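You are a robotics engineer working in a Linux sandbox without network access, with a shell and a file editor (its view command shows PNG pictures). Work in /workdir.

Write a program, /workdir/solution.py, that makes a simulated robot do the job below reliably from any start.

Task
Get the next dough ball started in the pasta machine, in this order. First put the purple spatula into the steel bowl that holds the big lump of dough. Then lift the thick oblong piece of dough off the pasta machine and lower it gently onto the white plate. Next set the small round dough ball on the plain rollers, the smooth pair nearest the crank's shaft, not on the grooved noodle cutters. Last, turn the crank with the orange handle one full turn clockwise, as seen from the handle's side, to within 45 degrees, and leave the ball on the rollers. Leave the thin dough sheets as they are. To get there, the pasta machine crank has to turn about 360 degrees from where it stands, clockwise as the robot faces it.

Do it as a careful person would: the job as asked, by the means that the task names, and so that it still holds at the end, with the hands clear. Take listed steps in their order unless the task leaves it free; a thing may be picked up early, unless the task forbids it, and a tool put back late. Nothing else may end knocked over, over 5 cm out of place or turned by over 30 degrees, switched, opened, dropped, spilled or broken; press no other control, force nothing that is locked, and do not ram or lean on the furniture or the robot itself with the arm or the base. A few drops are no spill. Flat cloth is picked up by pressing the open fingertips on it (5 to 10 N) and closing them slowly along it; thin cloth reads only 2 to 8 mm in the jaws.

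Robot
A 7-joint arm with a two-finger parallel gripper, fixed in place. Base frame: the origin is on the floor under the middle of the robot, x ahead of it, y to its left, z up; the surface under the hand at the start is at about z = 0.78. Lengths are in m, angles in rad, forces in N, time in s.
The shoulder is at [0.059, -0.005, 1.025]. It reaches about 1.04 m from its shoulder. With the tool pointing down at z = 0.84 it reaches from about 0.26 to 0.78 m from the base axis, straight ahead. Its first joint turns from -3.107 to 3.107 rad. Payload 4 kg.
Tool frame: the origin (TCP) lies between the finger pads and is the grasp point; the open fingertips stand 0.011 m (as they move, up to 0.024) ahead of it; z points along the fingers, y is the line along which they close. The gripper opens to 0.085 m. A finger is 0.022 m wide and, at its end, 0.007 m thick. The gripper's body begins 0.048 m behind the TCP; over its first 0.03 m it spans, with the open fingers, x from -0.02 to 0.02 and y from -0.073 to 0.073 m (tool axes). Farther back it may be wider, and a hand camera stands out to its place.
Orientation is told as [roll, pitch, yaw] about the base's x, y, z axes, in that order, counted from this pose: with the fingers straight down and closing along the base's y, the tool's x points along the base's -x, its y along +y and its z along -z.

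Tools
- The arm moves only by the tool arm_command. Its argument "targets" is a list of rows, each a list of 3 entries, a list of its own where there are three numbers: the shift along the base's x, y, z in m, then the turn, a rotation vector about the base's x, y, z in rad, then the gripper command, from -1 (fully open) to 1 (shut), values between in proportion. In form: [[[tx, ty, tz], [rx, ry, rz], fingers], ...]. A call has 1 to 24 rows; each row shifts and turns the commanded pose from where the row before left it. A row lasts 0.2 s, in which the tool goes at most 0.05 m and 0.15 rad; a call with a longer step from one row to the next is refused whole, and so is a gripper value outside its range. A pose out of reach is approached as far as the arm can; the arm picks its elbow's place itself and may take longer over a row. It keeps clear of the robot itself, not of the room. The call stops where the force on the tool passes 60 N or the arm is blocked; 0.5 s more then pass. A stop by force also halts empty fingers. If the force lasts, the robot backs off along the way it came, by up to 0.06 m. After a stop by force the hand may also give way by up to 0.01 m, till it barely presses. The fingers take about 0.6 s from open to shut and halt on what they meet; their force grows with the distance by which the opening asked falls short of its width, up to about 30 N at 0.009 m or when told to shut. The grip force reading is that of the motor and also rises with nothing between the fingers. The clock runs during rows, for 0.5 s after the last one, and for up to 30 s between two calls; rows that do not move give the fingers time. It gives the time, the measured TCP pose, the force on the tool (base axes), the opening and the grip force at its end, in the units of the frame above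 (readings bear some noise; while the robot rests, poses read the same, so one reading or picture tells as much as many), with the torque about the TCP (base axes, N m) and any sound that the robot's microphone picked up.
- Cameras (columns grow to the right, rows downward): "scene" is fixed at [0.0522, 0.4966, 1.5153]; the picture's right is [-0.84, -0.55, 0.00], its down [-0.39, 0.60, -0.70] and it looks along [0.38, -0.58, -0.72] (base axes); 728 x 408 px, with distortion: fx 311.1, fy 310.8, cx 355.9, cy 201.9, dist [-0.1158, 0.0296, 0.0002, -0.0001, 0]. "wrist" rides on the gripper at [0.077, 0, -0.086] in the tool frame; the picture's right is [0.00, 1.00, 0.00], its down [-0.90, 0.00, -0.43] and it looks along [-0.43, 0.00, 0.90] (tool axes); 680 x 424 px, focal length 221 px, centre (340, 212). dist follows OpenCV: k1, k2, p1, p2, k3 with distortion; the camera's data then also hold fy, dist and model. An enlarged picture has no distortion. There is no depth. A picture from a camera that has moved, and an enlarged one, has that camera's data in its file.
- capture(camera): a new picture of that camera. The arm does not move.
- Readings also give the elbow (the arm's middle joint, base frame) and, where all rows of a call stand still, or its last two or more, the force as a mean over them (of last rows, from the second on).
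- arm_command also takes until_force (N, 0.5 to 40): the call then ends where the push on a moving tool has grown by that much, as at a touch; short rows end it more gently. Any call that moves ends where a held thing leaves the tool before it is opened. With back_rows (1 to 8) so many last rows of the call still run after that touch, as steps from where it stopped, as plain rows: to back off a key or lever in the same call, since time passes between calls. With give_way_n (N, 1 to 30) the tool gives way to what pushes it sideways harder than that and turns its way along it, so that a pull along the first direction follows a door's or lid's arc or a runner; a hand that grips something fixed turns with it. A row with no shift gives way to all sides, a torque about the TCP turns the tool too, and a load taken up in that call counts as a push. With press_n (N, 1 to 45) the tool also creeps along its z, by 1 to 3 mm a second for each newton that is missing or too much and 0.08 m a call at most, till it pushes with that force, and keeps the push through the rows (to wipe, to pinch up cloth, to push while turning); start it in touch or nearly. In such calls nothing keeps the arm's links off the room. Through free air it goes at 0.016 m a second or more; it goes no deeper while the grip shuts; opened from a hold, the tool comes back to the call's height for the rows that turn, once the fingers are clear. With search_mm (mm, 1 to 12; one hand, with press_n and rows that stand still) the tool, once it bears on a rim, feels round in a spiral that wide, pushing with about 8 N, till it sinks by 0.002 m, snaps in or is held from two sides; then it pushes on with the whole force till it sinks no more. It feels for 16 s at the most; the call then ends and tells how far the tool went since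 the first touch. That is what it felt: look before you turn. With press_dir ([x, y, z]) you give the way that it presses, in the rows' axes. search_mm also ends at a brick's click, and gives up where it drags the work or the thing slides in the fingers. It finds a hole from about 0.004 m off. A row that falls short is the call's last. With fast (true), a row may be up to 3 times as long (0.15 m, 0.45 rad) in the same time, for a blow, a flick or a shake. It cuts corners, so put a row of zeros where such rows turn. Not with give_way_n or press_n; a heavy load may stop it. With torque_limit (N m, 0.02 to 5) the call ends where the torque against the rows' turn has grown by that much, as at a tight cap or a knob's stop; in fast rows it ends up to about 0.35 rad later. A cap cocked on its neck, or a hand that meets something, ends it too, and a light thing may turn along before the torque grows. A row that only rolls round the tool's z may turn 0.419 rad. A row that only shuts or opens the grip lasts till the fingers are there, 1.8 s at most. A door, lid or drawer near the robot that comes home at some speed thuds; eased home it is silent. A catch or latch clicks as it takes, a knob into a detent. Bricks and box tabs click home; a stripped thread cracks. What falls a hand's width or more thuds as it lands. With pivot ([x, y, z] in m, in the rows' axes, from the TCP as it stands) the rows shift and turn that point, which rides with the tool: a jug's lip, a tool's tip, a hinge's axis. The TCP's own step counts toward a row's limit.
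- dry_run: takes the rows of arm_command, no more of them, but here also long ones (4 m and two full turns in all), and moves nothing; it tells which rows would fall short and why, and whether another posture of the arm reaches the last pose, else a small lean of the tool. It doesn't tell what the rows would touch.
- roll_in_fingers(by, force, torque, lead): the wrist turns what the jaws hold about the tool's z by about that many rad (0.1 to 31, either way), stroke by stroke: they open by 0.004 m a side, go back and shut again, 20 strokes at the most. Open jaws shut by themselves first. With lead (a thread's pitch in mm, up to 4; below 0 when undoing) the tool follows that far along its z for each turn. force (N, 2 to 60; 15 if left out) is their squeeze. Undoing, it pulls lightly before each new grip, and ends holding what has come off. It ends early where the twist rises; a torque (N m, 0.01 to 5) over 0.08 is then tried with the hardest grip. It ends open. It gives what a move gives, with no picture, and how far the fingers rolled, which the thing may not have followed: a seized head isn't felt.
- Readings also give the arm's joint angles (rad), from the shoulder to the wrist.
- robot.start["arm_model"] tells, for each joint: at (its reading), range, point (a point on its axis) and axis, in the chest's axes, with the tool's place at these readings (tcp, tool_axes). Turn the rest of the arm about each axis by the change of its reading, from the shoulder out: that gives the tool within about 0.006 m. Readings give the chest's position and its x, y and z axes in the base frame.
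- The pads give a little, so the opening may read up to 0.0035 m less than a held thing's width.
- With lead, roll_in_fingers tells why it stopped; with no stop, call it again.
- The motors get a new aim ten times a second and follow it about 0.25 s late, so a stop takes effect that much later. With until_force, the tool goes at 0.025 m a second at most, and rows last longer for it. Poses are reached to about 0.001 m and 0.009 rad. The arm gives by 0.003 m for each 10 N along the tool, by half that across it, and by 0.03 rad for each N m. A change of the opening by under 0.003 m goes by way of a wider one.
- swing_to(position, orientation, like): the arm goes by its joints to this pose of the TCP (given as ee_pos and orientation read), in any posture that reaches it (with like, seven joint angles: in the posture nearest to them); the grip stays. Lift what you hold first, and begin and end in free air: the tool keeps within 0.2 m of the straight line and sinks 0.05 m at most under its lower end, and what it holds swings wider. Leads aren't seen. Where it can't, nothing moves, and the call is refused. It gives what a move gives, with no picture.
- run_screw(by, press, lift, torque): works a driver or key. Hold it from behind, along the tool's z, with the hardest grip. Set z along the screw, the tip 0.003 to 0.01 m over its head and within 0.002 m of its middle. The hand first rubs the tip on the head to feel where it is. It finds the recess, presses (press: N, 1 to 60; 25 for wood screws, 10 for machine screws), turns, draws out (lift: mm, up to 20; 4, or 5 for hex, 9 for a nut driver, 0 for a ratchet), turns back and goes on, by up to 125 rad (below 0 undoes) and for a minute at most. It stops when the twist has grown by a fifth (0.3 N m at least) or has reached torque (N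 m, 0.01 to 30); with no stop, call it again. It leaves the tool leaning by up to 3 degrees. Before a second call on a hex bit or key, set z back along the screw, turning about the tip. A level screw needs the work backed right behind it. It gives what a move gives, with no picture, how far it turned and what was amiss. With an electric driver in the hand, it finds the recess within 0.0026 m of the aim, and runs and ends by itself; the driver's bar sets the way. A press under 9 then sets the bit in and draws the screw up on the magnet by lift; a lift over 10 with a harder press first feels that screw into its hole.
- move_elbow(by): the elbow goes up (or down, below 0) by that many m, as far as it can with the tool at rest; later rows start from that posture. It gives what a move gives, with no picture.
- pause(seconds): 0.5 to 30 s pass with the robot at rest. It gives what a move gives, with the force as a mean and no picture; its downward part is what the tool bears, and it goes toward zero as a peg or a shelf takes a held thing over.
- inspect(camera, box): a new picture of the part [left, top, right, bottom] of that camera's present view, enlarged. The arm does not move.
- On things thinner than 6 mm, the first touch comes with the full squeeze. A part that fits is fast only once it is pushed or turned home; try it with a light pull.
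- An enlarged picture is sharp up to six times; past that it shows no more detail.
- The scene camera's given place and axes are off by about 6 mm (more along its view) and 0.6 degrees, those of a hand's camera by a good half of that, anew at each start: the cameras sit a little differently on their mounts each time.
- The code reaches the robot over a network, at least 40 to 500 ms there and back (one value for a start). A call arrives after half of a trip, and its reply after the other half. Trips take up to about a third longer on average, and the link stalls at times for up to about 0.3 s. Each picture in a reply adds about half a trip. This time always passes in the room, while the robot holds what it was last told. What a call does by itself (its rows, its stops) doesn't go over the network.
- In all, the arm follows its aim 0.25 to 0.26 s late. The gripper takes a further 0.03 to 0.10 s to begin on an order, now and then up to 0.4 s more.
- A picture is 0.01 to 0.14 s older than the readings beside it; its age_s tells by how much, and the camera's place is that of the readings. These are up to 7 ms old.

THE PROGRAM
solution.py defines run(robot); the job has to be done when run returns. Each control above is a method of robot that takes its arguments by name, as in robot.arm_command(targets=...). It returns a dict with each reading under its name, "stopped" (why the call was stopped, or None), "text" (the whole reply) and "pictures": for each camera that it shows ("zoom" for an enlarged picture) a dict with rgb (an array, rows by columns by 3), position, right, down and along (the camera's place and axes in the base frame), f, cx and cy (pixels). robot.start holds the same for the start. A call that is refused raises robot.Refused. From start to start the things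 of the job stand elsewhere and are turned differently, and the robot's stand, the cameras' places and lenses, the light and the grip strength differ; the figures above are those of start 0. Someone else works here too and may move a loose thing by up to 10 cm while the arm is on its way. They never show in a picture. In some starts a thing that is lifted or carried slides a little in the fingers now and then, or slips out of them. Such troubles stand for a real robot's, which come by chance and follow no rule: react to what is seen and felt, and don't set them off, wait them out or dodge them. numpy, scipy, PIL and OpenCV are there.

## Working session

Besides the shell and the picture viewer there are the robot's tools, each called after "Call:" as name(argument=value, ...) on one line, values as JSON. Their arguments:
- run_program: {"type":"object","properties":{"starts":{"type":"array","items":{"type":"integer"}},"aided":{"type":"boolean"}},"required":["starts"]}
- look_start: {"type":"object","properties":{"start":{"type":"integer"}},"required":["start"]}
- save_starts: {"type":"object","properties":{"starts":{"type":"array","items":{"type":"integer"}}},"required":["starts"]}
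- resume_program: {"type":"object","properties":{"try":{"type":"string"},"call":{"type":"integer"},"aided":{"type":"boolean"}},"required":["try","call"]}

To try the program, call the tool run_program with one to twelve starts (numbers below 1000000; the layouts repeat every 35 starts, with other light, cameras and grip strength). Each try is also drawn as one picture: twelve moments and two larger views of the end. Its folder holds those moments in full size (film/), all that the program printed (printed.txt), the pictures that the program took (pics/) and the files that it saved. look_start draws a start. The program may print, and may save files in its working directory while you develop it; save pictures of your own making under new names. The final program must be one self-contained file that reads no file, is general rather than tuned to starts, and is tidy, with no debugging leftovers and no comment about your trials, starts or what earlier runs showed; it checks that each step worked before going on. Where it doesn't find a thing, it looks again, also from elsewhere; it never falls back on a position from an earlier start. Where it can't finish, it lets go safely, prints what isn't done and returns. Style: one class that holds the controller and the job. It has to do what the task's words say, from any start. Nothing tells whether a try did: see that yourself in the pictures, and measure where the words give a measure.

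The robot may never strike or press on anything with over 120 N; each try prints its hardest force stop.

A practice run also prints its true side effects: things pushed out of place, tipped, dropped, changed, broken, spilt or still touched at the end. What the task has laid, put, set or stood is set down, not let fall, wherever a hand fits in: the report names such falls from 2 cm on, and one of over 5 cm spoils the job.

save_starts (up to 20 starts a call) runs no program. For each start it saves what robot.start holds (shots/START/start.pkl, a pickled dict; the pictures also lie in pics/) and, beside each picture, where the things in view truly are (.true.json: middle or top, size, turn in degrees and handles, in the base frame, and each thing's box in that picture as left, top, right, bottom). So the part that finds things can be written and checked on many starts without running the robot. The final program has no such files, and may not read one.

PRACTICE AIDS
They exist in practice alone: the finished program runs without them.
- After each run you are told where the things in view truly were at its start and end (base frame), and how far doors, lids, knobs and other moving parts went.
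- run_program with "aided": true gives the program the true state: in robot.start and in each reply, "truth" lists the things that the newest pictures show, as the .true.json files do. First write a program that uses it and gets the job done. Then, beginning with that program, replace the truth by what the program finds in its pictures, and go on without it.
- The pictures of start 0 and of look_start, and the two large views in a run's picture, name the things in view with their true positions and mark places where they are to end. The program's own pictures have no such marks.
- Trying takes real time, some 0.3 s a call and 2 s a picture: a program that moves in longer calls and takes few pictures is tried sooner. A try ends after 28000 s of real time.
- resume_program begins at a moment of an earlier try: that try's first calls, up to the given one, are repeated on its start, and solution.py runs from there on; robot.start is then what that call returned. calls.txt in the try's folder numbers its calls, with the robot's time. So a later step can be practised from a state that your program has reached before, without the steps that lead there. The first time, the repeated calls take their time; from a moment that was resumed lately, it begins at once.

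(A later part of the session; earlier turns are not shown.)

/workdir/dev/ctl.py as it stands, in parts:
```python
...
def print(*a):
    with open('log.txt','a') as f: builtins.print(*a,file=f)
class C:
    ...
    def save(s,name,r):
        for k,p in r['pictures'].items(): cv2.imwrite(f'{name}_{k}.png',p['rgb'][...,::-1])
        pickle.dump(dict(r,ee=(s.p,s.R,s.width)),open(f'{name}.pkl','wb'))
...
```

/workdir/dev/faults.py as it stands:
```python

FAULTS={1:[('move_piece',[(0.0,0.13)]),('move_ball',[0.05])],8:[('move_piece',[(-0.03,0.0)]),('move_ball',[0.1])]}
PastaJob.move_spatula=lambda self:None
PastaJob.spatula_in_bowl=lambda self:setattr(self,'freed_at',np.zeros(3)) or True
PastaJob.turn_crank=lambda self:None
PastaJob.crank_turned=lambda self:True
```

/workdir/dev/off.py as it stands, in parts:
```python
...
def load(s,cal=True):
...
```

```bash
cd /workdir && cat runs/029_start20/printed.txt; sed -n 1,110p runs/029_start20/calls.txt | cut -c1-260; ls runs/029_start20 runs/029_start20/pics | head -100
```

```text
Starting over: the fingers are empty.
The job is done.
1 7.4 s swing_to
2 7.6 s capture
3 10.1 s arm_command
4 10.2 s capture
5 13.3 s arm_command
6 13.4 s capture
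7 16.6 s arm_command
8 16.7 s capture
9 19.1 s arm_command
10 19.2 s capture
11 26.4 s arm_command
12 26.5 s inspect
13 27.9 s arm_command
14 28.0 s inspect
15 30.4 s arm_command
16 30.5 s inspect
17 31.8 s arm_command
18 31.9 s inspect
19 37.2 s arm_command
20 37.3 s inspect
21 38.5 s arm_command
22 38.7 s inspect
23 43.4 s arm_command
24 43.5 s inspect
25 44.8 s arm_command
26 44.9 s inspect
27 46.0 s arm_command
28 46.2 s inspect
29 52.1 s arm_command
30 52.3 s inspect
31 53.6 s arm_command
32 53.8 s inspect
33 55.3 s arm_command
34 61.1 s arm_command
35 62.0 s arm_command
36 62.9 s arm_command
37 63.0 s capture
38 65.1 s arm_command
39 66.0 s arm_command
40 69.4 s arm_command
41 70.2 s arm_command
42 71.5 s arm_command
43 72.5 s arm_command
44 74.2 s arm_command
45 75.9 s arm_command
46 79.4 s arm_command
47 79.5 s capture
48 80.9 s arm_command
49 82.3 s arm_command
50 84.2 s arm_command
51 85.7 s arm_command
52 89.4 s arm_command
53 89.5 s inspect
54 90.9 s arm_command
55 91.0 s inspect
56 92.7 s arm_command
57 92.8 s inspect
58 94.0 s arm_command
59 94.2 s inspect
60 95.3 s arm_command
61 95.4 s inspect
62 98.5 s arm_command
63 98.8 s inspect
64 99.9 s arm_command
65 100.1 s inspect
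66 102.0 s arm_command
67 103.9 s arm_command
68 104.9 s arm_command
69 105.7 s arm_command
70 106.1 s capture
71 108.1 s arm_command
72 109.0 s arm_command
73 109.8 s arm_command
74 113.5 s arm_command
75 114.8 s arm_command
76 115.8 s arm_command
77 117.5 s arm_command
78 118.6 s arm_command
79 119.8 s arm_command
80 120.0 s capture
81 121.5 s arm_command
82 125.4 s arm_command
83 125.6 s capture
84 127.1 s arm_command
85 128.9 s arm_command
86 130.0 s arm_command
87 133.5 s arm_command
88 133.7 s inspect
89 135.1 s arm_command
90 135.3 s inspect
91 138.6 s arm_command
92 138.8 s inspect
93 141.8 s arm_command
94 142.0 s inspect
95 143.2 s arm_command
96 143.3 s inspect
97 145.0 s arm_command
98 146.1 s arm_command
99 147.0 s arm_command
100 147.8 s arm_command
101 149.6 s arm_command
102 150.9 s arm_command
103 152.8 s arm_command
104 154.0 s arm_command
105 155.1 s arm_command
106 156.7 s arm_command
107 158.4 s arm_command
108 160.8 s arm_command
109 162.9 s arm_command
110 165.5 s arm_command
runs/029_start20:
calls.txt
film
film.png
pics
printed.txt
solution.py

runs/029_start20/pics:
000_scene.json
000_scene.png
000_wrist.json
000_wrist.png
003_wrist.json
003_wrist.png
005_wrist.json
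005_wrist.png
008_wrist.json
008_wrist.png
010_wrist.json
010_wrist.png
013_wrist.json
013_wrist.png
016_zoom.json
016_zoom.png
018_zoom.json
018_zoom.png
020_zoom.json
020_zoom.png
023_zoom.json
023_zoom.png
026_zoom.json
026_zoom.png
028_zoom.json
028_zoom.png
031_zoom.json
031_zoom.png
033_zoom.json
033_zoom.png
035_zoom.json
035_zoom.png
038_zoom.json
038_zoom.png
040_zoom.json
040_zoom.png
046_wrist.json
046_wrist.png
058_wrist.json
058_wrist.png
066_zoom.json
066_zoom.png
068_zoom.json
068_zoom.png
070_zoom.json
070_zoom.png
072_zoom.json
072_zoom.png
075_zoom.json
075_zoom.png
077_zoom.json
077_zoom.png
079_zoom.json
079_zoom.png
085_wrist.json
085_wrist.png
097_wrist.json
097_wrist.png
101_wrist.json
101_wrist.png
107_zoom.json
107_zoom.png
109_zoom.json
109_zoom.png
112_zoom.json
112_zoom.png
114_zoom.json
114_zoom.png
116_zoom.json
116_zoom.png
134_wrist.json
134_wrist.png
140_wrist.json
140_wrist.png
146_zoom.json
146_zoom.png
148_zoom.json
148_zoom.png
150_zoom.json
150_zoom.png
155_zoom.json
155_zoom.png
174_zoom.json
174_zoom.png
177_zoom.json
177_zoom.png
179_zoom.json
179_zoom.png
181_zoom.json
181_zoom.png
227_zoom.json
```

View /workdir/runs/029_start20/film.png

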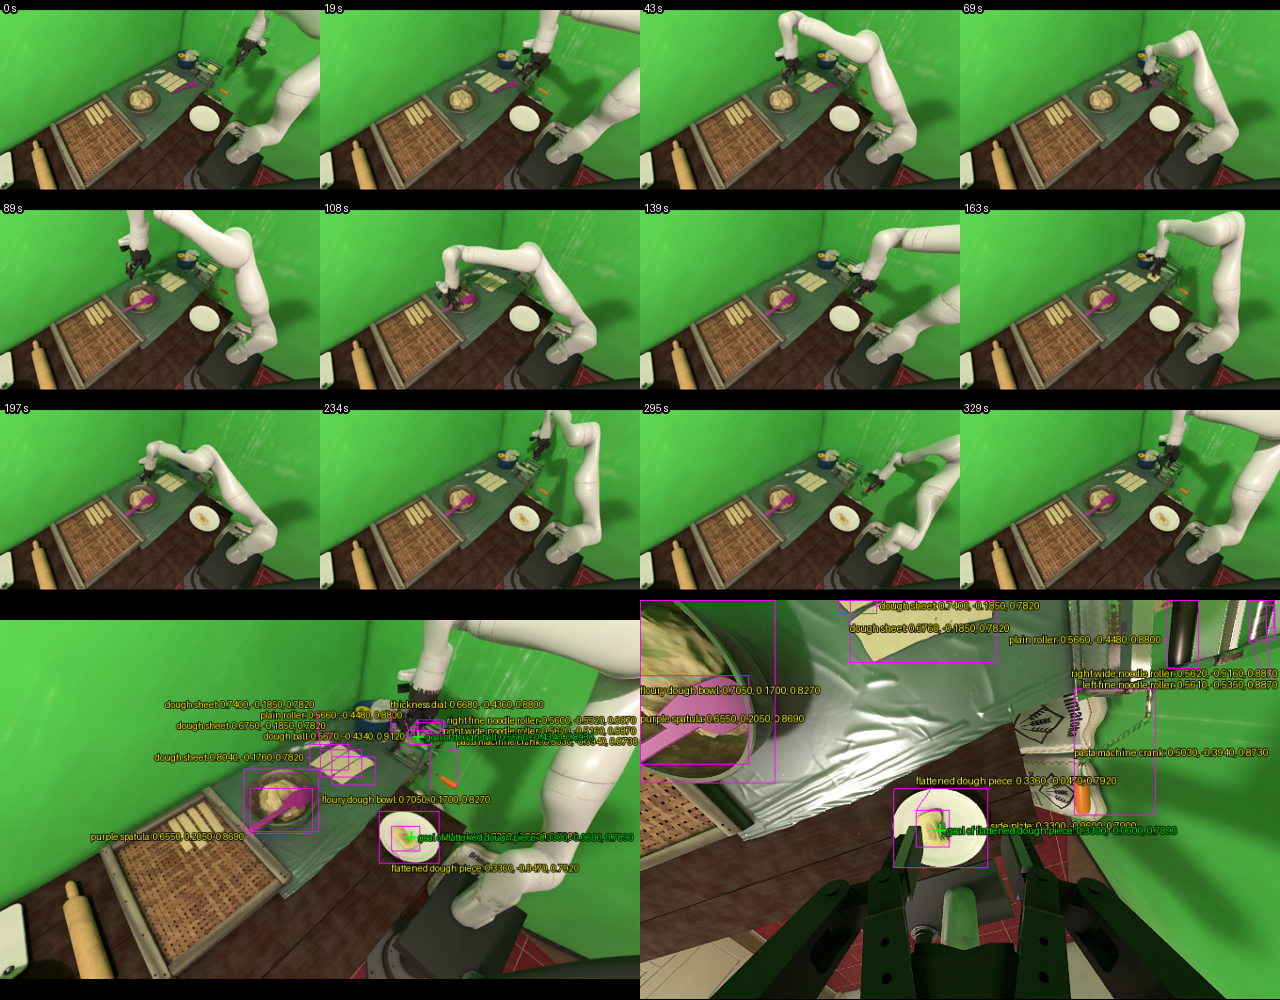

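```bash
cd /workdir && cat dev/build.sh dev/hold.sh; ls dev; python - <<'E'
from PIL import Image
ims=[Image.open(f'runs/029_start20/pics/{n}.png').convert('RGB').resize((680,424)) for n in ('046_wrist','058_wrist','066_zoom','097_wrist')]
m=Image.new('RGB',(1360,848))
for i,im in enumerate(ims): m.paste(im,((i%2)*680,(i//2)*424))
m.save('/tmp/m.png')
E
```

```text
#!/bin/bash
cd /workdir
if [ "$1" = clean ]; then cat src/*.py > solution.py; elif [ "$1" = faults ]; then cat src/*.py dev/debug.py dev/faults.py > solution.py; else cat src/*.py dev/debug.py > solution.py; fi
python -c "import ast;ast.parse(open('solution.py').read())" && python -m pyflakes solution.py 2>/dev/null; wc -l solution.py
#!/bin/bash
for r in "$@"; do echo "== $r"; sed -n "/> move_piece/,\$p" /workdir/runs/$r/log.txt | awk '/= take/{t=$0; sub(/.*\]\), /,"",t); split(t,a,","); printf "\n %s take %s %s: ",$1,a[1],a[2]} /HOLD/{printf "%.0f/%s ",$4*1000,$5} /INJECT/{printf "INJ "} /left the tool/{printf "LEFT "} /= release/{printf "REL "} /TRUE (flattened|dough ball)/{t=$0; sub(/.*\[/,"",t); sub(/\].*/,"",t); split(t,b,", "); printf "(z%s) ",substr(b[3],2)} /= locate_piece|= roomiest|= piece_on_guide|= find_stray|! [lp]|NOTE/{t=$0; sub(/^ *[0-9]+ +[0-9.]+ +=? ?/,"",t); gsub(/ +/," ",t); printf "\n     %s %s ",$1,t}' | cut -c1-${W:-200}; echo; done
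H.npy
__pycache__
a.png
b.png
ba.py
base.py
build.sh
collect.py
count.txt
ctl.py
debug.py
ed.py
equiv.py
exp5.py
faults.py
free.png
hold.sh
last.sh
lg.sh
mont.py
off.py
ortho.py
piece.png
rp.py
sect.py
short.py
show9.py
stats.py
t1.py
t10.py
t11.py
t12.py
t13.py
t2.py
t3.py
t4.py
t5.py
t6.py
t7.py
t8.py
t9.py
```

View /tmp/m.png

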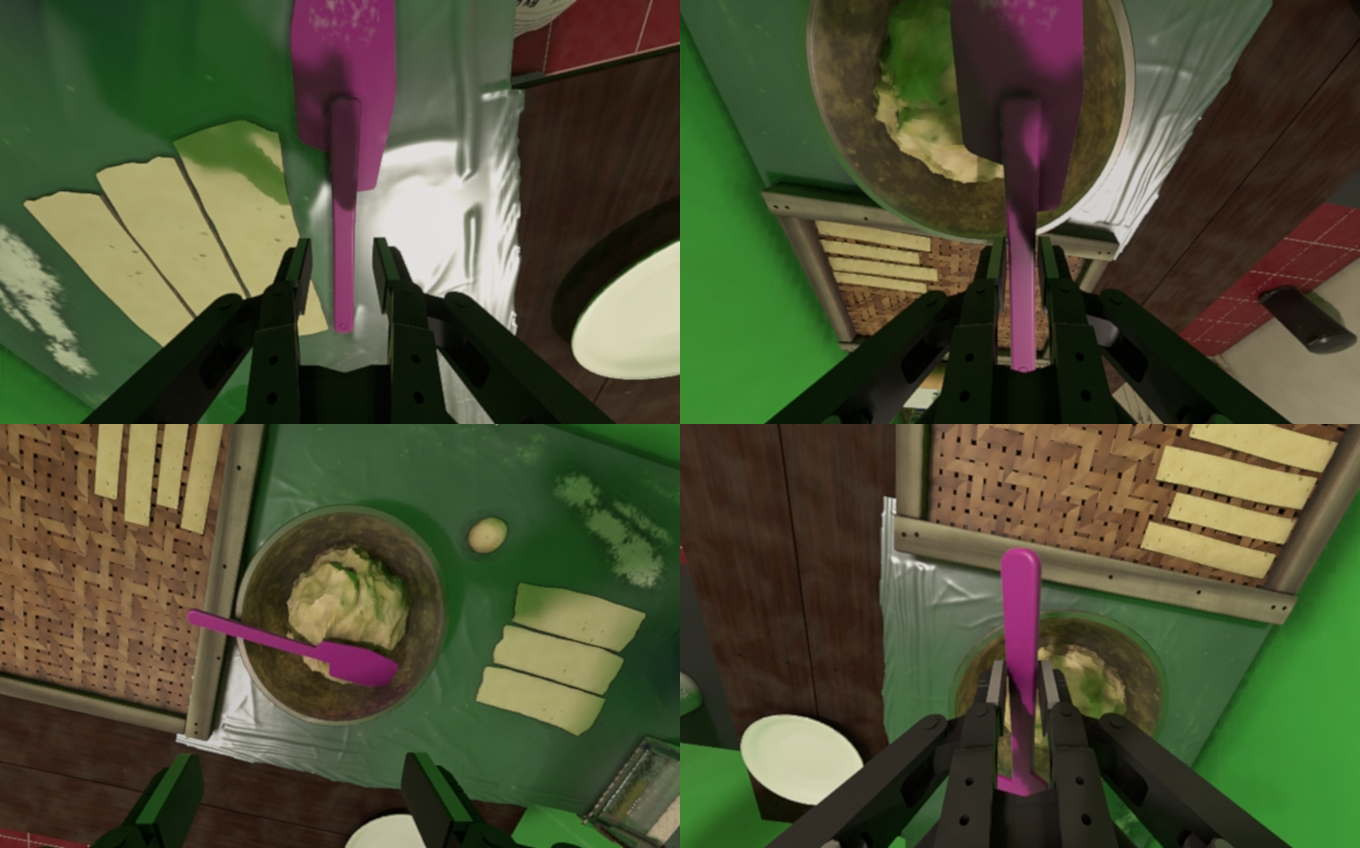

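```bash
cd /workdir && cat dev/debug.py; cat dev/faults.py; cat dev/lg.sh; dev/build.sh
```

```text
# ---- development logging ----
import pickle as _pickle, time as _time
_plain_run = run
HOMES={0:(0.365,-0.09,1.176),1:(0.235,-0.294,1.16),3:(0.424,-0.178,1.108),4:(0.2,-0.318,1.177),6:(0.419,-0.19,1.114),7:(0.256,-0.276,1.171),8:(0.258,-0.274,1.149),11:(0.415,-0.09,1.134),12:(0.349,0.141,1.192),14:(0.517,0.168,1.094),17:(0.376,-0.012,1.168),18:(0.404,-0.22,1.097),19:(0.222,-0.303,1.153)}
FAULTS={}
def inject(where,at,P):
    '''practice only: open the fingers once during a carry, to test the recovery'''
    import inspect
    f=PastaJob.travel; done=[]; ats=at if isinstance(at,list) else [at]
    def g(self,pos,axes,step=0.04):
        fr=inspect.currentframe().f_back
        while fr.f_code.co_name=='g': fr=fr.f_back
        at=ats[min(len(done),len(ats)-1)]
        if len(done)<len(ats) and fr.f_code.co_name==where and self.taken_from is not None and (at!='plate' or flat_distance(pos,self.plate)<0.1):
            done.append(1); self.rise()
            if where=='move_piece': self.move(*self.upright(self.aim,bearing(self.frame[:,0]))); self.pinches=0
            if at=='plate': self.move(self.plate*FLAT+self.aim[2]*UP+(0.085,-0.02,0),None,step)
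            elif isinstance(at,tuple): self.move(self.on_machine(at+(0,))*FLAT+self.aim[2]*UP,None,step)
            else: self.move(self.aim+at*(pos-self.aim)*FLAT,axes if at>0.5 else None,step)
            P('INJECT',where,at)
            o,t=self.opening,self.taken_from; self.taken_from=None; self.grip(0.06); self.grip(o); self.taken_from=t; self.grip(o)
        return f(self,pos,axes,step)
    PastaJob.travel=g
def run(robot):
    log=open('log.txt','w',buffering=1); T={}; st={'n':0,'t':0,'depth':0,'job':SimpleNamespace(taken_from=None)}
    np.set_printoptions(suppress=True,precision=4,linewidth=200)
    def P(*a): print('%3d %5.1f '%(st['n'],st['t'])+'  '*st['depth']+' '.join(map(str,a)),file=log)
    def truth(r):
        for t in r.get('truth') or []:
            if t['name'] not in ('purple spatula','floury dough bowl','flattened dough piece','side plate','dough ball','pasta machine crank'): continue
            k='centre' if 'centre' in t else 'top'; o=T.get(t['name'])
            if o is None or np.linalg.norm(np.array(o[k])-t[k])>0.003 or abs(o.get('now',0)-t.get('now',0))>3:
                P('   TRUE',t['name'],t[k],t.get('yaw',''),t.get('tilt',''),t.get('now','')); T[t['name']]=t
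    class R:
        def __getattr__(s,n):
            f=getattr(robot,n)
            if n in('start','Refused'): return f
            def g(**k):
                r=f(**k); st['n']+=1; st['t']=r.get('clock',st['t'])
                if 'ee_pos' in r and (r.get('stopped') or np.linalg.norm(r['contact_force'])>4 or r.get('sound') or 'heard' in r['text']):
                    P('   CALL',n,k.get('until_force',''),np.round(r['ee_pos'],4),'F',r['contact_force'],'w',r['width'],(r.get('stopped') or '')[-70:],r.get('sound',''))
                if 'press_n' in k: P('   PRESS',np.round(r['ee_pos'],4),r['contact_force'],r['width'],r['finger_force'],r['text'][:300].replace(chr(10),' '))
                if n=='arm_command' and st['job'].taken_from is not None: P('   HOLD',r['width'],r['finger_force'])
                st['last']=r; truth(r)
                if n in('capture','inspect'):
                    p=dict(r['pictures']['wrist' if n=='capture' and k.get('camera')=='wrist' else 'zoom' if n=='inspect' else 'scene']); J=st['job']
                    p['rgb']=cv2.imencode('.png',p['rgb'])[1]
                    _pickle.dump(dict(p=p,truth=dict(T),**{a:getattr(J,a,None) for a in('mount_error','cast','table','width','pos','axes','origin','frame','handle','bowl','plate','ball','spatula','piece','facing')}),open('v%03d.pkl'%st['n'],'wb'))
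                return r
            return g
    def short(v):
        if isinstance(v,np.ndarray): return str(v) if v.size<5 else f'<{v.shape}>'
        if isinstance(v,(tuple,list)): return '('+' '.join(short(x) for x in v[:3])+')'
        if isinstance(v,SimpleNamespace): return f'{v.middle} {v.along} {v.misfit:.3f}' if hasattr(v,'misfit') else 'view'
        return '%.4f'%v if isinstance(v,float) else str(v)
    def hook(name,enter):
        f=getattr(PastaJob,name)
        def g(self,*a,**k):
            st['job']=self
            if enter: P('>',name); st['depth']+=1
            try: r=f(self,*a,**k)
            except Exception as e:
                if enter: st['depth']-=1
                P('!',name,repr(e)[:200],'' if isinstance(e,Mishap) else __import__('traceback').format_exc()); raise
            if enter: st['depth']-=1
            x=''
            if name in('find_plate','find_bowl','find_ball','fit_machine'): x=np.round(getattr(self,'last_score',0),2)
            if name=='calibrate': x=(self.mount_error*1000,round(self.table,4),round(self.cast,2))
            if name in('take','release'): x=(self.pos,self.width,st['last'].get('finger_force'),st['last'].get('joint angles'))
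            if name=='holds_dough': x=(self.width,self.squeeze)
            if name=='read_crank': x=np.degrees(self.turned).round(1)
            if name=='locate_machine': x=(self.origin,np.degrees(bearing(self.frame[:,0])).round(2),self.handle)
            if name=='roomiest': x=np.round([spin_and_tilt(r[1])[0],np.linalg.norm(spin_and_tilt(r[1])[1])],2)
            if r is not None or not enter or len(str(x)): P('=',name,short(r),str(x).replace('array','').replace('np.float64',''))
            return r
        setattr(PastaJob,name,g)
    _rs=PastaJob.ring_score
    def rs(self,views,channel,centres,radius,gap,sphere):
        r=_rs(self,views,channel,centres,radius,gap,sphere)
        if gap==min(radius/4,0.01): self.last_score=r.max()
        return r
    PastaJob.ring_score=rs
    _es=PastaJob.edge_score
    def es(self,*a):
        r=_es(self,*a); self.last_score=r.max(); return r
    PastaJob.edge_score=es
    for n in dir(PastaJob):
        if n!='locate_piece' and n.startswith(('locate_','move_','pinch_','grasp_')) or n in('survey','search','recover','turn_crank','read_crank','spatula_in_bowl','piece_on_plate','ball_on_rollers','crank_turned'): hook(n,True)
        elif n in('find_spatula','find_plate','find_bowl','find_ball','find_handle','find_piece','locate_piece','find_stray_ball','fit_machine','calibrate','take','release','holds_dough','piece_on_guide','ring_stays','spatula_rest','roomiest'): hook(n,False)
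    truth(robot.start)
    for s,faults in FAULTS.items():
        if np.linalg.norm(np.array(robot.start['ee_pos'])-HOMES[s])<0.002:
            for where,frac in faults: inject(where,frac,P)
    _plain_run(R())

FAULTS={1:[('move_piece',[(0.0,0.13)]),('move_ball',[0.05])],8:[('move_piece',[(-0.03,0.0)]),('move_ball',[0.1])]}
PastaJob.move_spatula=lambda self:None
PastaJob.spatula_in_bowl=lambda self:setattr(self,'freed_at',np.zeros(3)) or True
PastaJob.turn_crank=lambda self:None
PastaJob.crank_turned=lambda self:True
#!/bin/bash
# lg.sh rundir from-call to-call
grep -v "TRUE.*\(roller\|dial\|sheet\|strip\|lump\|tray\|packet\|tub\|lid\|bag\|basin\|flour \)" /workdir/runs/$1/log.txt | awk -v a=${2:-0} -v b=${3:-9999} '$1>=a && $1<=b' | sed 's/  */ /g; s/\[ /[/g; s/the commanded pose is now the measured one//' | cut -c1-170
1373 solution.py
```

Call:
run_program(starts=[20], aided=true)

```text
start 20: the program ran to its end; ended at 279 s after 167 calls; force stops 0; side effects: none; picture: runs/030_start20/film.png
truly, at the start (base frame, m): purple spatula middle [0.606, -0.21, 0.784], turned 77.0 degrees; floury dough bowl middle [0.705, 0.17, 0.827], turned -179.0 degrees; flattened dough piece middle [0.532, -0.447, 0.901]; side plate middle [0.33, -0.06, 0.79], turned -90.0 degrees; dough ball middle [0.864, 0.007, 0.795]; pasta machine rollers top [0.566, -0.434, 0.893], turned -93.0 degrees; pasta machine crank middle [0.503, -0.395, 0.871], turned to -0.0 degrees (shut 0.0, open 360.0); plain roller middle [0.566, -0.448, 0.88], turned to -0.0 degrees (shut 0.0, open 360.0); left wide noodle roller middle [0.563, -0.499, 0.887], turned to 0.0 degrees (shut 0.0, open 360.0); right wide noodle roller middle [0.562, -0.516, 0.887], turned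 to 0.0 degrees (shut 0.0, open 360.0); left fine noodle roller middle [0.561, -0.535, 0.887], turned to 0.0 degrees (shut 0.0, open 360.0); right fine noodle roller middle [0.56, -0.552, 0.887], turned to 0.0 degrees (shut 0.0, open 360.0); thickness dial middle [0.668, -0.436, 0.88], turned to 45.0 degrees (shut 0.0, open 270.0)
truly, at the end (base frame, m): purple spatula middle [0.655, 0.203, 0.869], turned 97.0 degrees; floury dough bowl middle [0.705, 0.17, 0.827], turned -178.0 degrees; flattened dough piece middle [0.337, -0.04, 0.793]; side plate middle [0.33, -0.06, 0.79], turned -90.0 degrees; dough ball middle [0.568, -0.433, 0.911]; pasta machine rollers top [0.566, -0.434, 0.893], turned -93.0 degrees; pasta machine crank middle [0.503, -0.394, 0.873], turned to 363.9 degrees (shut 0.0, open 360.0); plain roller middle [0.566, -0.448, 0.88], turned to 363.9 degrees (shut 0.0, open 360.0); dough sheet middle [0.676, -0.185, 0.782]; thickness dial middle [0.668, -0.436, 0.88], turned to 45.0 degrees (shut 0.0, open 270.0); left wide noodle roller middle [0.563, -0.499, 0.887], turned to 0.0 degrees (shut 0.0, open 360.0); dough sheet middle [0.74, -0.185, 0.782]; right wide noodle roller middle [0.562, -0.516, 0.887], turned to 0.0 degrees (shut 0.0, open 360.0); left fine noodle roller middle [0.561, -0.535, 0.887], turned to 0.0 degrees (shut 0.0, open 360.0); right fine noodle roller middle [0.56, -0.552, 0.887], turned to 0.0 degrees (shut 0.0, open 360.0); dough sheet middle [0.804, -0.176, 0.782]
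truly, parts that move: pasta machine crank turns from 0 (shut) to 360 (open) degrees: -0 at the start, -0.3 to 363.9 on the way, 363.9 at the end; plain roller turns from 0 (shut) to 360 (open) degrees: -0 at the start, -0.3 to 363.9 on the way, 363.9 at the end; left wide noodle roller turns from 0 (shut) to 360 (open) degrees: 0 at the start, 0 to 0 on the way, 0 at the end; right wide noodle roller turns from 0 (shut) to 360 (open) degrees: 0 at the start, 0 to 0 on the way, 0 at the end; left fine noodle roller turns from 0 (shut) to 360 (open) degrees: 0 at the start, 0 to 0 on the way, 0 at the end; right fine noodle roller turns from 0 (shut) to 360 (open) degrees: 0 at the start, 0 to 0 on the way, 0 at the end; thickness dial turns from 0 (shut) to 270 (open) degrees: 45 at the start, 45 to 45 on the way, 45 at the end
The job is done.
```

```bash
cd /workdir && dev/lg.sh 030_start20 28 56; cat > solution.py <<'E'
def run(robot):
    s = robot.start
    print(s['text'])
    print([(t['name'], t.get('centre'), t.get('tilt')) for t in s.get('truth') or [] if 'spatula' in t['name']])
E
```

```text
 28 47.2 = find_bowl [0.7058 0.1697 0.8725] 0.66
 28 47.2 = find_bowl [0.7061 0.1691 0.8725] 0.66
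 28 47.2 = locate_bowl (view view view) 
 28 47.2 > grasp_spatula
 28 47.2 > locate_spatula
 32 55.1 = find_spatula ([0.6063 -0.2095 0.7838] [0.2169 0.9762 0.0009]) 
 32 55.1 = locate_spatula (view view) 
 32 55.1 = roomiest ([0.6079 -0.2027 0.8024] <(3, 3)>) [-1.79 0. ]
 41 72.1 CALL arm_command 3 [0.6084 -0.2033 0.8029] F [0.1, 0.2, 0.8] w 0.0361 ommanded pose now lies on the row's line, as far along as the tool got 
 44 75.3 HOLD 0.0195 35.9
 44 75.3 = take None (([0.6088, -0.2034, 0.8043]), 0.0195, 35.9, [-0.133, 0.913, 0.445, 1.297, -0.415, 1.025, -1.141])
 45 76.9 HOLD 0.0195 36.0
 45 76.9 TRUE purple spatula [0.607, -0.21, 0.822] 78.0 0 
 45 76.9 = grasp_spatula (-1.0000 [0.0065 0.0011 0.0208]) 
 45 76.9 = spatula_rest ([0.658 0.2057 0.8733] [-0.1936 0.9731 0.1247]) 
 46 78.7 HOLD 0.0195 35.5
 46 78.7 TRUE purple spatula [0.605, -0.211, 0.949] 78.0 0 
 47 82.1 HOLD 0.0195 36.2
 47 82.1 TRUE purple spatula [0.658, 0.203, 0.961] 101.0 7 
 48 82.1 = ring_stays True 
 49 83.9 HOLD 0.0195 35.1
 49 83.9 TRUE purple spatula [0.659, 0.205, 0.919] 101.0 7 
 50 88.0 CALL arm_command 2.5 [0.6569 0.2111 0.8948] F [-1.1, 0.3, 0.7] w 0.0195 ommanded pose now lies on the row's line, as far along as the tool got 
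 50 88.0 HOLD 0.0195 35.8
 50 88.0 TRUE purple spatula [0.658, 0.207, 0.873] 101.0 7 
 51 88.0 = ring_stays True 
 52 89.7 TRUE purple spatula [0.655, 0.204, 0.869] 97.0 28 
 54 93.4 = release None (([0.6602, 0.2003, 0.969 ]), 0.0327, 0.0, [0.379, 0.853, 0.321, 0.817, -0.36, 1.504, -1.515])
 54 93.4 > spatula_in_bowl
```

Call:
resume_program(try="029_start20", call=48, aided=true)

```text
start 20: the program ran to its end; ended at 82 s after 0 calls; force stops 0; side effects: spatula was dropped, not set down; purple spatula was let fall 8 cm into its place; picture: runs/031_start20/film.png
truly, at the start (base frame, m): purple spatula middle [0.606, -0.21, 0.784], turned 77.0 degrees; floury dough bowl middle [0.705, 0.17, 0.827], turned -179.0 degrees; flattened dough piece middle [0.532, -0.447, 0.901]; side plate middle [0.33, -0.06, 0.79], turned -90.0 degrees; dough ball middle [0.864, 0.007, 0.795]; pasta machine rollers top [0.566, -0.434, 0.893], turned -93.0 degrees; pasta machine crank middle [0.503, -0.395, 0.871], turned to -0.0 degrees (shut 0.0, open 360.0); plain roller middle [0.566, -0.448, 0.88], turned to -0.0 degrees (shut 0.0, open 360.0); left wide noodle roller middle [0.563, -0.499, 0.887], turned to 0.0 degrees (shut 0.0, open 360.0); right wide noodle roller middle [0.562, -0.516, 0.887], turned to 0.0 degrees (shut 0.0, open 360.0); left fine noodle roller middle [0.561, -0.535, 0.887], turned to 0.0 degrees (shut 0.0, open 360.0); right fine noodle roller middle [0.56, -0.552, 0.887], turned to 0.0 degrees (shut 0.0, open 360.0); thickness dial middle [0.668, -0.436, 0.88], turned to 45.0 degrees (shut 0.0, open 270.0)
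truly, at the end (base frame, m): purple spatula middle [0.626, 0.205, 0.872], turned 110.0 degrees; floury dough bowl middle [0.705, 0.17, 0.827], turned -179.0 degrees; side plate middle [0.33, -0.06, 0.79], turned -90.0 degrees; dough ball middle [0.864, 0.007, 0.795]; pasta machine crank middle [0.503, -0.395, 0.871], turned to -0.0 degrees (shut 0.0, open 360.0); dough lump middle [0.721, 0.163, 0.827]; rested dough strip middle [0.856, 0.382, 0.791]; rested dough strip middle [0.867, 0.42, 0.791]; rested dough strip middle [0.852, 0.458, 0.791]; bamboo tray middle [0.73, 0.523, 0.796], turned -90.0 degrees; rested dough strip middle [0.863, 0.496, 0.791]; dough sheet middle [0.676, -0.185, 0.782]; dough sheet middle [0.74, -0.185, 0.782]
truly, parts that move: pasta machine crank turns from 0 (shut) to 360 (open) degrees: -0 at the start, -0 to -0 on the way, -0 at the end; plain roller turns from 0 (shut) to 360 (open) degrees: -0 at the start, -0 to -0 on the way, -0 at the end; left wide noodle roller turns from 0 (shut) to 360 (open) degrees: 0 at the start, 0 to 0 on the way, 0 at the end; right wide noodle roller turns from 0 (shut) to 360 (open) degrees: 0 at the start, 0 to 0 on the way, 0 at the end; left fine noodle roller turns from 0 (shut) to 360 (open) degrees: 0 at the start, 0 to 0 on the way, 0 at the end; right fine noodle roller turns from 0 (shut) to 360 (open) degrees: 0 at the start, 0 to 0 on the way, 0 at the end; thickness dial turns from 0 (shut) to 270 (open) degrees: 45 at the start, 45 to 45 on the way, 45 at the end
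clock: 82.2
ee_pos: [0.6585, 0.2114, 0.985]
orientation: [-0.001, -0.126, 1.77]
contact_force: [0.0, -0.5, 0.8]
ft_torque: [0.02, 0.03, 0.05]
width: 0.0
finger_force: 29.2
joint angles: [0.386, 0.852, 0.318, 0.766, -0.363, 1.552, -1.538]
elbow: [0.3548, 0.1157, 1.3009]
joints allow a turn about the tool's z of: [1.571, -4.887]
chest position: [-0.0, 0.0001, 1.0248]
chest axes: [[1.0, 0.0, 0.0], [0.0, 1.0, 0.0], [0.0, 0.0, 1.0]]
stopped in row 1: the held thing left the tool; the commanded pose is now the measured one
[('purple spatula', [0.626, 0.205, 0.872], 148)]
```

Call:
resume_program(try="029_start20", call=46, aided=true)

```text
start 20: the program ran to its end; ended at 81 s after 0 calls; force stops 0; side effects: spatula was dropped, not set down; purple spatula was let fall 8 cm into its place; picture: runs/032_start20/film.png
truly, at the start (base frame, m): purple spatula middle [0.606, -0.21, 0.784], turned 77.0 degrees; floury dough bowl middle [0.705, 0.17, 0.827], turned -179.0 degrees; flattened dough piece middle [0.532, -0.447, 0.901]; side plate middle [0.33, -0.06, 0.79], turned -90.0 degrees; dough ball middle [0.864, 0.007, 0.795]; pasta machine rollers top [0.566, -0.434, 0.893], turned -93.0 degrees; pasta machine crank middle [0.503, -0.395, 0.871], turned to -0.0 degrees (shut 0.0, open 360.0); plain roller middle [0.566, -0.448, 0.88], turned to -0.0 degrees (shut 0.0, open 360.0); left wide noodle roller middle [0.563, -0.499, 0.887], turned to 0.0 degrees (shut 0.0, open 360.0); right wide noodle roller middle [0.562, -0.516, 0.887], turned to 0.0 degrees (shut 0.0, open 360.0); left fine noodle roller middle [0.561, -0.535, 0.887], turned to 0.0 degrees (shut 0.0, open 360.0); right fine noodle roller middle [0.56, -0.552,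 0.887], turned to 0.0 degrees (shut 0.0, open 360.0); thickness dial middle [0.668, -0.436, 0.88], turned to 45.0 degrees (shut 0.0, open 270.0)
truly, at the end (base frame, m): purple spatula middle [0.637, 0.206, 0.883], turned 106.0 degrees; floury dough bowl middle [0.705, 0.17, 0.827], turned -179.0 degrees; side plate middle [0.33, -0.06, 0.79], turned -90.0 degrees; dough ball middle [0.864, 0.007, 0.795]; pasta machine crank middle [0.503, -0.395, 0.871], turned to -0.0 degrees (shut 0.0, open 360.0); dough lump middle [0.721, 0.163, 0.827]; rested dough strip middle [0.856, 0.382, 0.791]; rested dough strip middle [0.867, 0.42, 0.791]; rested dough strip middle [0.852, 0.458, 0.791]; bamboo tray middle [0.73, 0.523, 0.796], turned -90.0 degrees; rested dough strip middle [0.863, 0.496, 0.791]; dough sheet middle [0.676, -0.185, 0.782]; dough sheet middle [0.74, -0.185, 0.782]
truly, parts that move: pasta machine crank turns from 0 (shut) to 360 (open) degrees: -0 at the start, -0 to -0 on the way, -0 at the end; plain roller turns from 0 (shut) to 360 (open) degrees: -0 at the start, -0 to -0 on the way, -0 at the end; left wide noodle roller turns from 0 (shut) to 360 (open) degrees: 0 at the start, 0 to 0 on the way, 0 at the end; right wide noodle roller turns from 0 (shut) to 360 (open) degrees: 0 at the start, 0 to 0 on the way, 0 at the end; left fine noodle roller turns from 0 (shut) to 360 (open) degrees: 0 at the start, 0 to 0 on the way, 0 at the end; right fine noodle roller turns from 0 (shut) to 360 (open) degrees: 0 at the start, 0 to 0 on the way, 0 at the end; thickness dial turns from 0 (shut) to 270 (open) degrees: 45 at the start, 45 to 45 on the way, 45 at the end
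clock: 81.0
ee_pos: [0.6584, 0.2116, 0.9833]
orientation: [0.0, -0.124, 1.77]
contact_force: [-0.1, -0.7, 0.4]
ft_torque: [0.05, 0.02, 0.05]
width: 0.004
finger_force: 4.8
joint angles: [0.387, 0.855, 0.319, 0.764, -0.363, 1.552, -1.538]
elbow: [0.3558, 0.1167, 1.2999]
joints allow a turn about the tool's z of: [1.571, -4.887]
chest position: [-0.0, 0.0001, 1.0248]
chest axes: [[1.0, 0.0, 0.0], [0.0, 1.0, 0.0], [0.0, 0.0, 1.0]]
[('purple spatula', [0.652, 0.206, 0.942], 51)]
```

Call:
resume_program(try="029_start20", call=44, aided=true)

```text
start 20: the program ran to its end; ended at 76 s after 0 calls; force stops 0; side effects: spatula is still touched; picture: runs/033_start20/film.png
truly, at the start (base frame, m): purple spatula middle [0.606, -0.21, 0.784], turned 77.0 degrees; floury dough bowl middle [0.705, 0.17, 0.827], turned -179.0 degrees; flattened dough piece middle [0.532, -0.447, 0.901]; side plate middle [0.33, -0.06, 0.79], turned -90.0 degrees; dough ball middle [0.864, 0.007, 0.795]; pasta machine rollers top [0.566, -0.434, 0.893], turned -93.0 degrees; pasta machine crank middle [0.503, -0.395, 0.871], turned to -0.0 degrees (shut 0.0, open 360.0); plain roller middle [0.566, -0.448, 0.88], turned to -0.0 degrees (shut 0.0, open 360.0); left wide noodle roller middle [0.563, -0.499, 0.887], turned to 0.0 degrees (shut 0.0, open 360.0); right wide noodle roller middle [0.562, -0.516, 0.887], turned to 0.0 degrees (shut 0.0, open 360.0); left fine noodle roller middle [0.561, -0.535, 0.887], turned to 0.0 degrees (shut 0.0, open 360.0); right fine noodle roller middle [0.56, -0.552, 0.887], turned to 0.0 degrees (shut 0.0, open 360.0); thickness dial middle [0.668, -0.436, 0.88], turned to 45.0 degrees (shut 0.0, open 270.0)
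truly, at the end (base frame, m): purple spatula middle [0.606, -0.21, 0.824], turned 77.0 degrees; floury dough bowl middle [0.705, 0.17, 0.827], turned -179.0 degrees; flattened dough piece middle [0.532, -0.447, 0.901]; side plate middle [0.33, -0.06, 0.79], turned -90.0 degrees; dough ball middle [0.864, 0.007, 0.795]; pasta machine rollers top [0.566, -0.434, 0.893], turned -93.0 degrees; pasta machine crank middle [0.503, -0.395, 0.871], turned to -0.0 degrees (shut 0.0, open 360.0); dough sheet middle [0.676, -0.185, 0.782]; dough sheet middle [0.74, -0.185, 0.782]; dough sheet middle [0.804, -0.176, 0.782]; plain roller middle [0.566, -0.448, 0.88], turned to -0.0 degrees (shut 0.0, open 360.0); right wide noodle roller middle [0.562, -0.516, 0.887], turned to 0.0 degrees (shut 0.0, open 360.0); blue plastic basin middle [0.814, -0.486, 0.829], turned -90.0 degrees; right fine noodle roller middle [0.56, -0.552, 0.887], turned to 0.0 degrees (shut 0.0, open 360.0); margarine tub middle [0.865, -0.462, 0.826], turned -65.0 degrees; margarine lid middle [0.865, -0.462, 0.866], turned -65.0 degrees
truly, parts that move: pasta machine crank turns from 0 (shut) to 360 (open) degrees: -0 at the start, -0 to -0 on the way, -0 at the end; plain roller turns from 0 (shut) to 360 (open) degrees: -0 at the start, -0 to -0 on the way, -0 at the end; left wide noodle roller turns from 0 (shut) to 360 (open) degrees: 0 at the start, 0 to 0 on the way, 0 at the end; right wide noodle roller turns from 0 (shut) to 360 (open) degrees: 0 at the start, 0 to 0 on the way, 0 at the end; left fine noodle roller turns from 0 (shut) to 360 (open) degrees: 0 at the start, 0 to 0 on the way, 0 at the end; right fine noodle roller turns from 0 (shut) to 360 (open) degrees: 0 at the start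, 0 to 0 on the way, 0 at the end; thickness dial turns from 0 (shut) to 270 (open) degrees: 45 at the start, 45 to 45 on the way, 45 at the end
clock: 75.9
ee_pos: [0.6076, -0.2026, 0.845]
orientation: [0.0, -0.002, 1.352]
contact_force: [-0.3, -0.5, 0.5]
ft_torque: [0.03, 0.0, 0.05]
width: 0.02
finger_force: 36.1
joint angles: [-0.126, 0.855, 0.459, 1.271, -0.387, 1.101, -1.168]
elbow: [0.3738, -0.0443, 1.2999]
joints allow a turn about the tool's z of: [2.269, -5.061]
chest position: [-0.0, 0.0001, 1.0248]
chest axes: [[1.0, 0.0, 0.0], [0.0, 1.0, 0.0], [0.0, 0.0, 1.0]]
[('purple spatula', [0.606, -0.21, 0.824], 0)]
```

```bash
cd /workdir && python - <<'E'
from PIL import Image
import glob,pickle,cv2,numpy as np
a=Image.open('runs/029_start20/pics/058_wrist.png').convert('RGB').crop((200,0,480,424)).resize((560,848),Image.LANCZOS)
p=pickle.load(open('runs/030_start20/v048.pkl','rb'))
b=Image.fromarray(cv2.imdecode(p['p']['rgb'],1)).crop((200,0,480,424)).resize((560,848),Image.LANCZOS)
m=Image.new('RGB',(1120,848)); m.paste(a,(0,0)); m.paste(b,(560,0)); m.save('/tmp/m.png')
E
grep -l "left the tool" runs/*/log.txt | head -50
```

```text
runs/006_start2/log.txt
runs/007_start0/log.txt
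runs/008_start105/log.txt
runs/010_start9/log.txt
runs/011_start9/log.txt
runs/012_start10/log.txt
runs/012_start5/log.txt
runs/015_start13/log.txt
runs/015_start15/log.txt
runs/016_start14/log.txt
runs/016_start7/log.txt
runs/018_start1/log.txt
runs/018_start3/log.txt
runs/018_start4/log.txt
runs/018_start6/log.txt
runs/018_start7/log.txt
runs/018_start8/log.txt
runs/019_start6/log.txt
runs/020_start14/log.txt
runs/022_start45/log.txt
runs/023_start3/log.txt
runs/024_start3/log.txt
runs/024_start4/log.txt
runs/027_start86/log.txt
runs/027_start87/log.txt
runs/028_start8/log.txt
```

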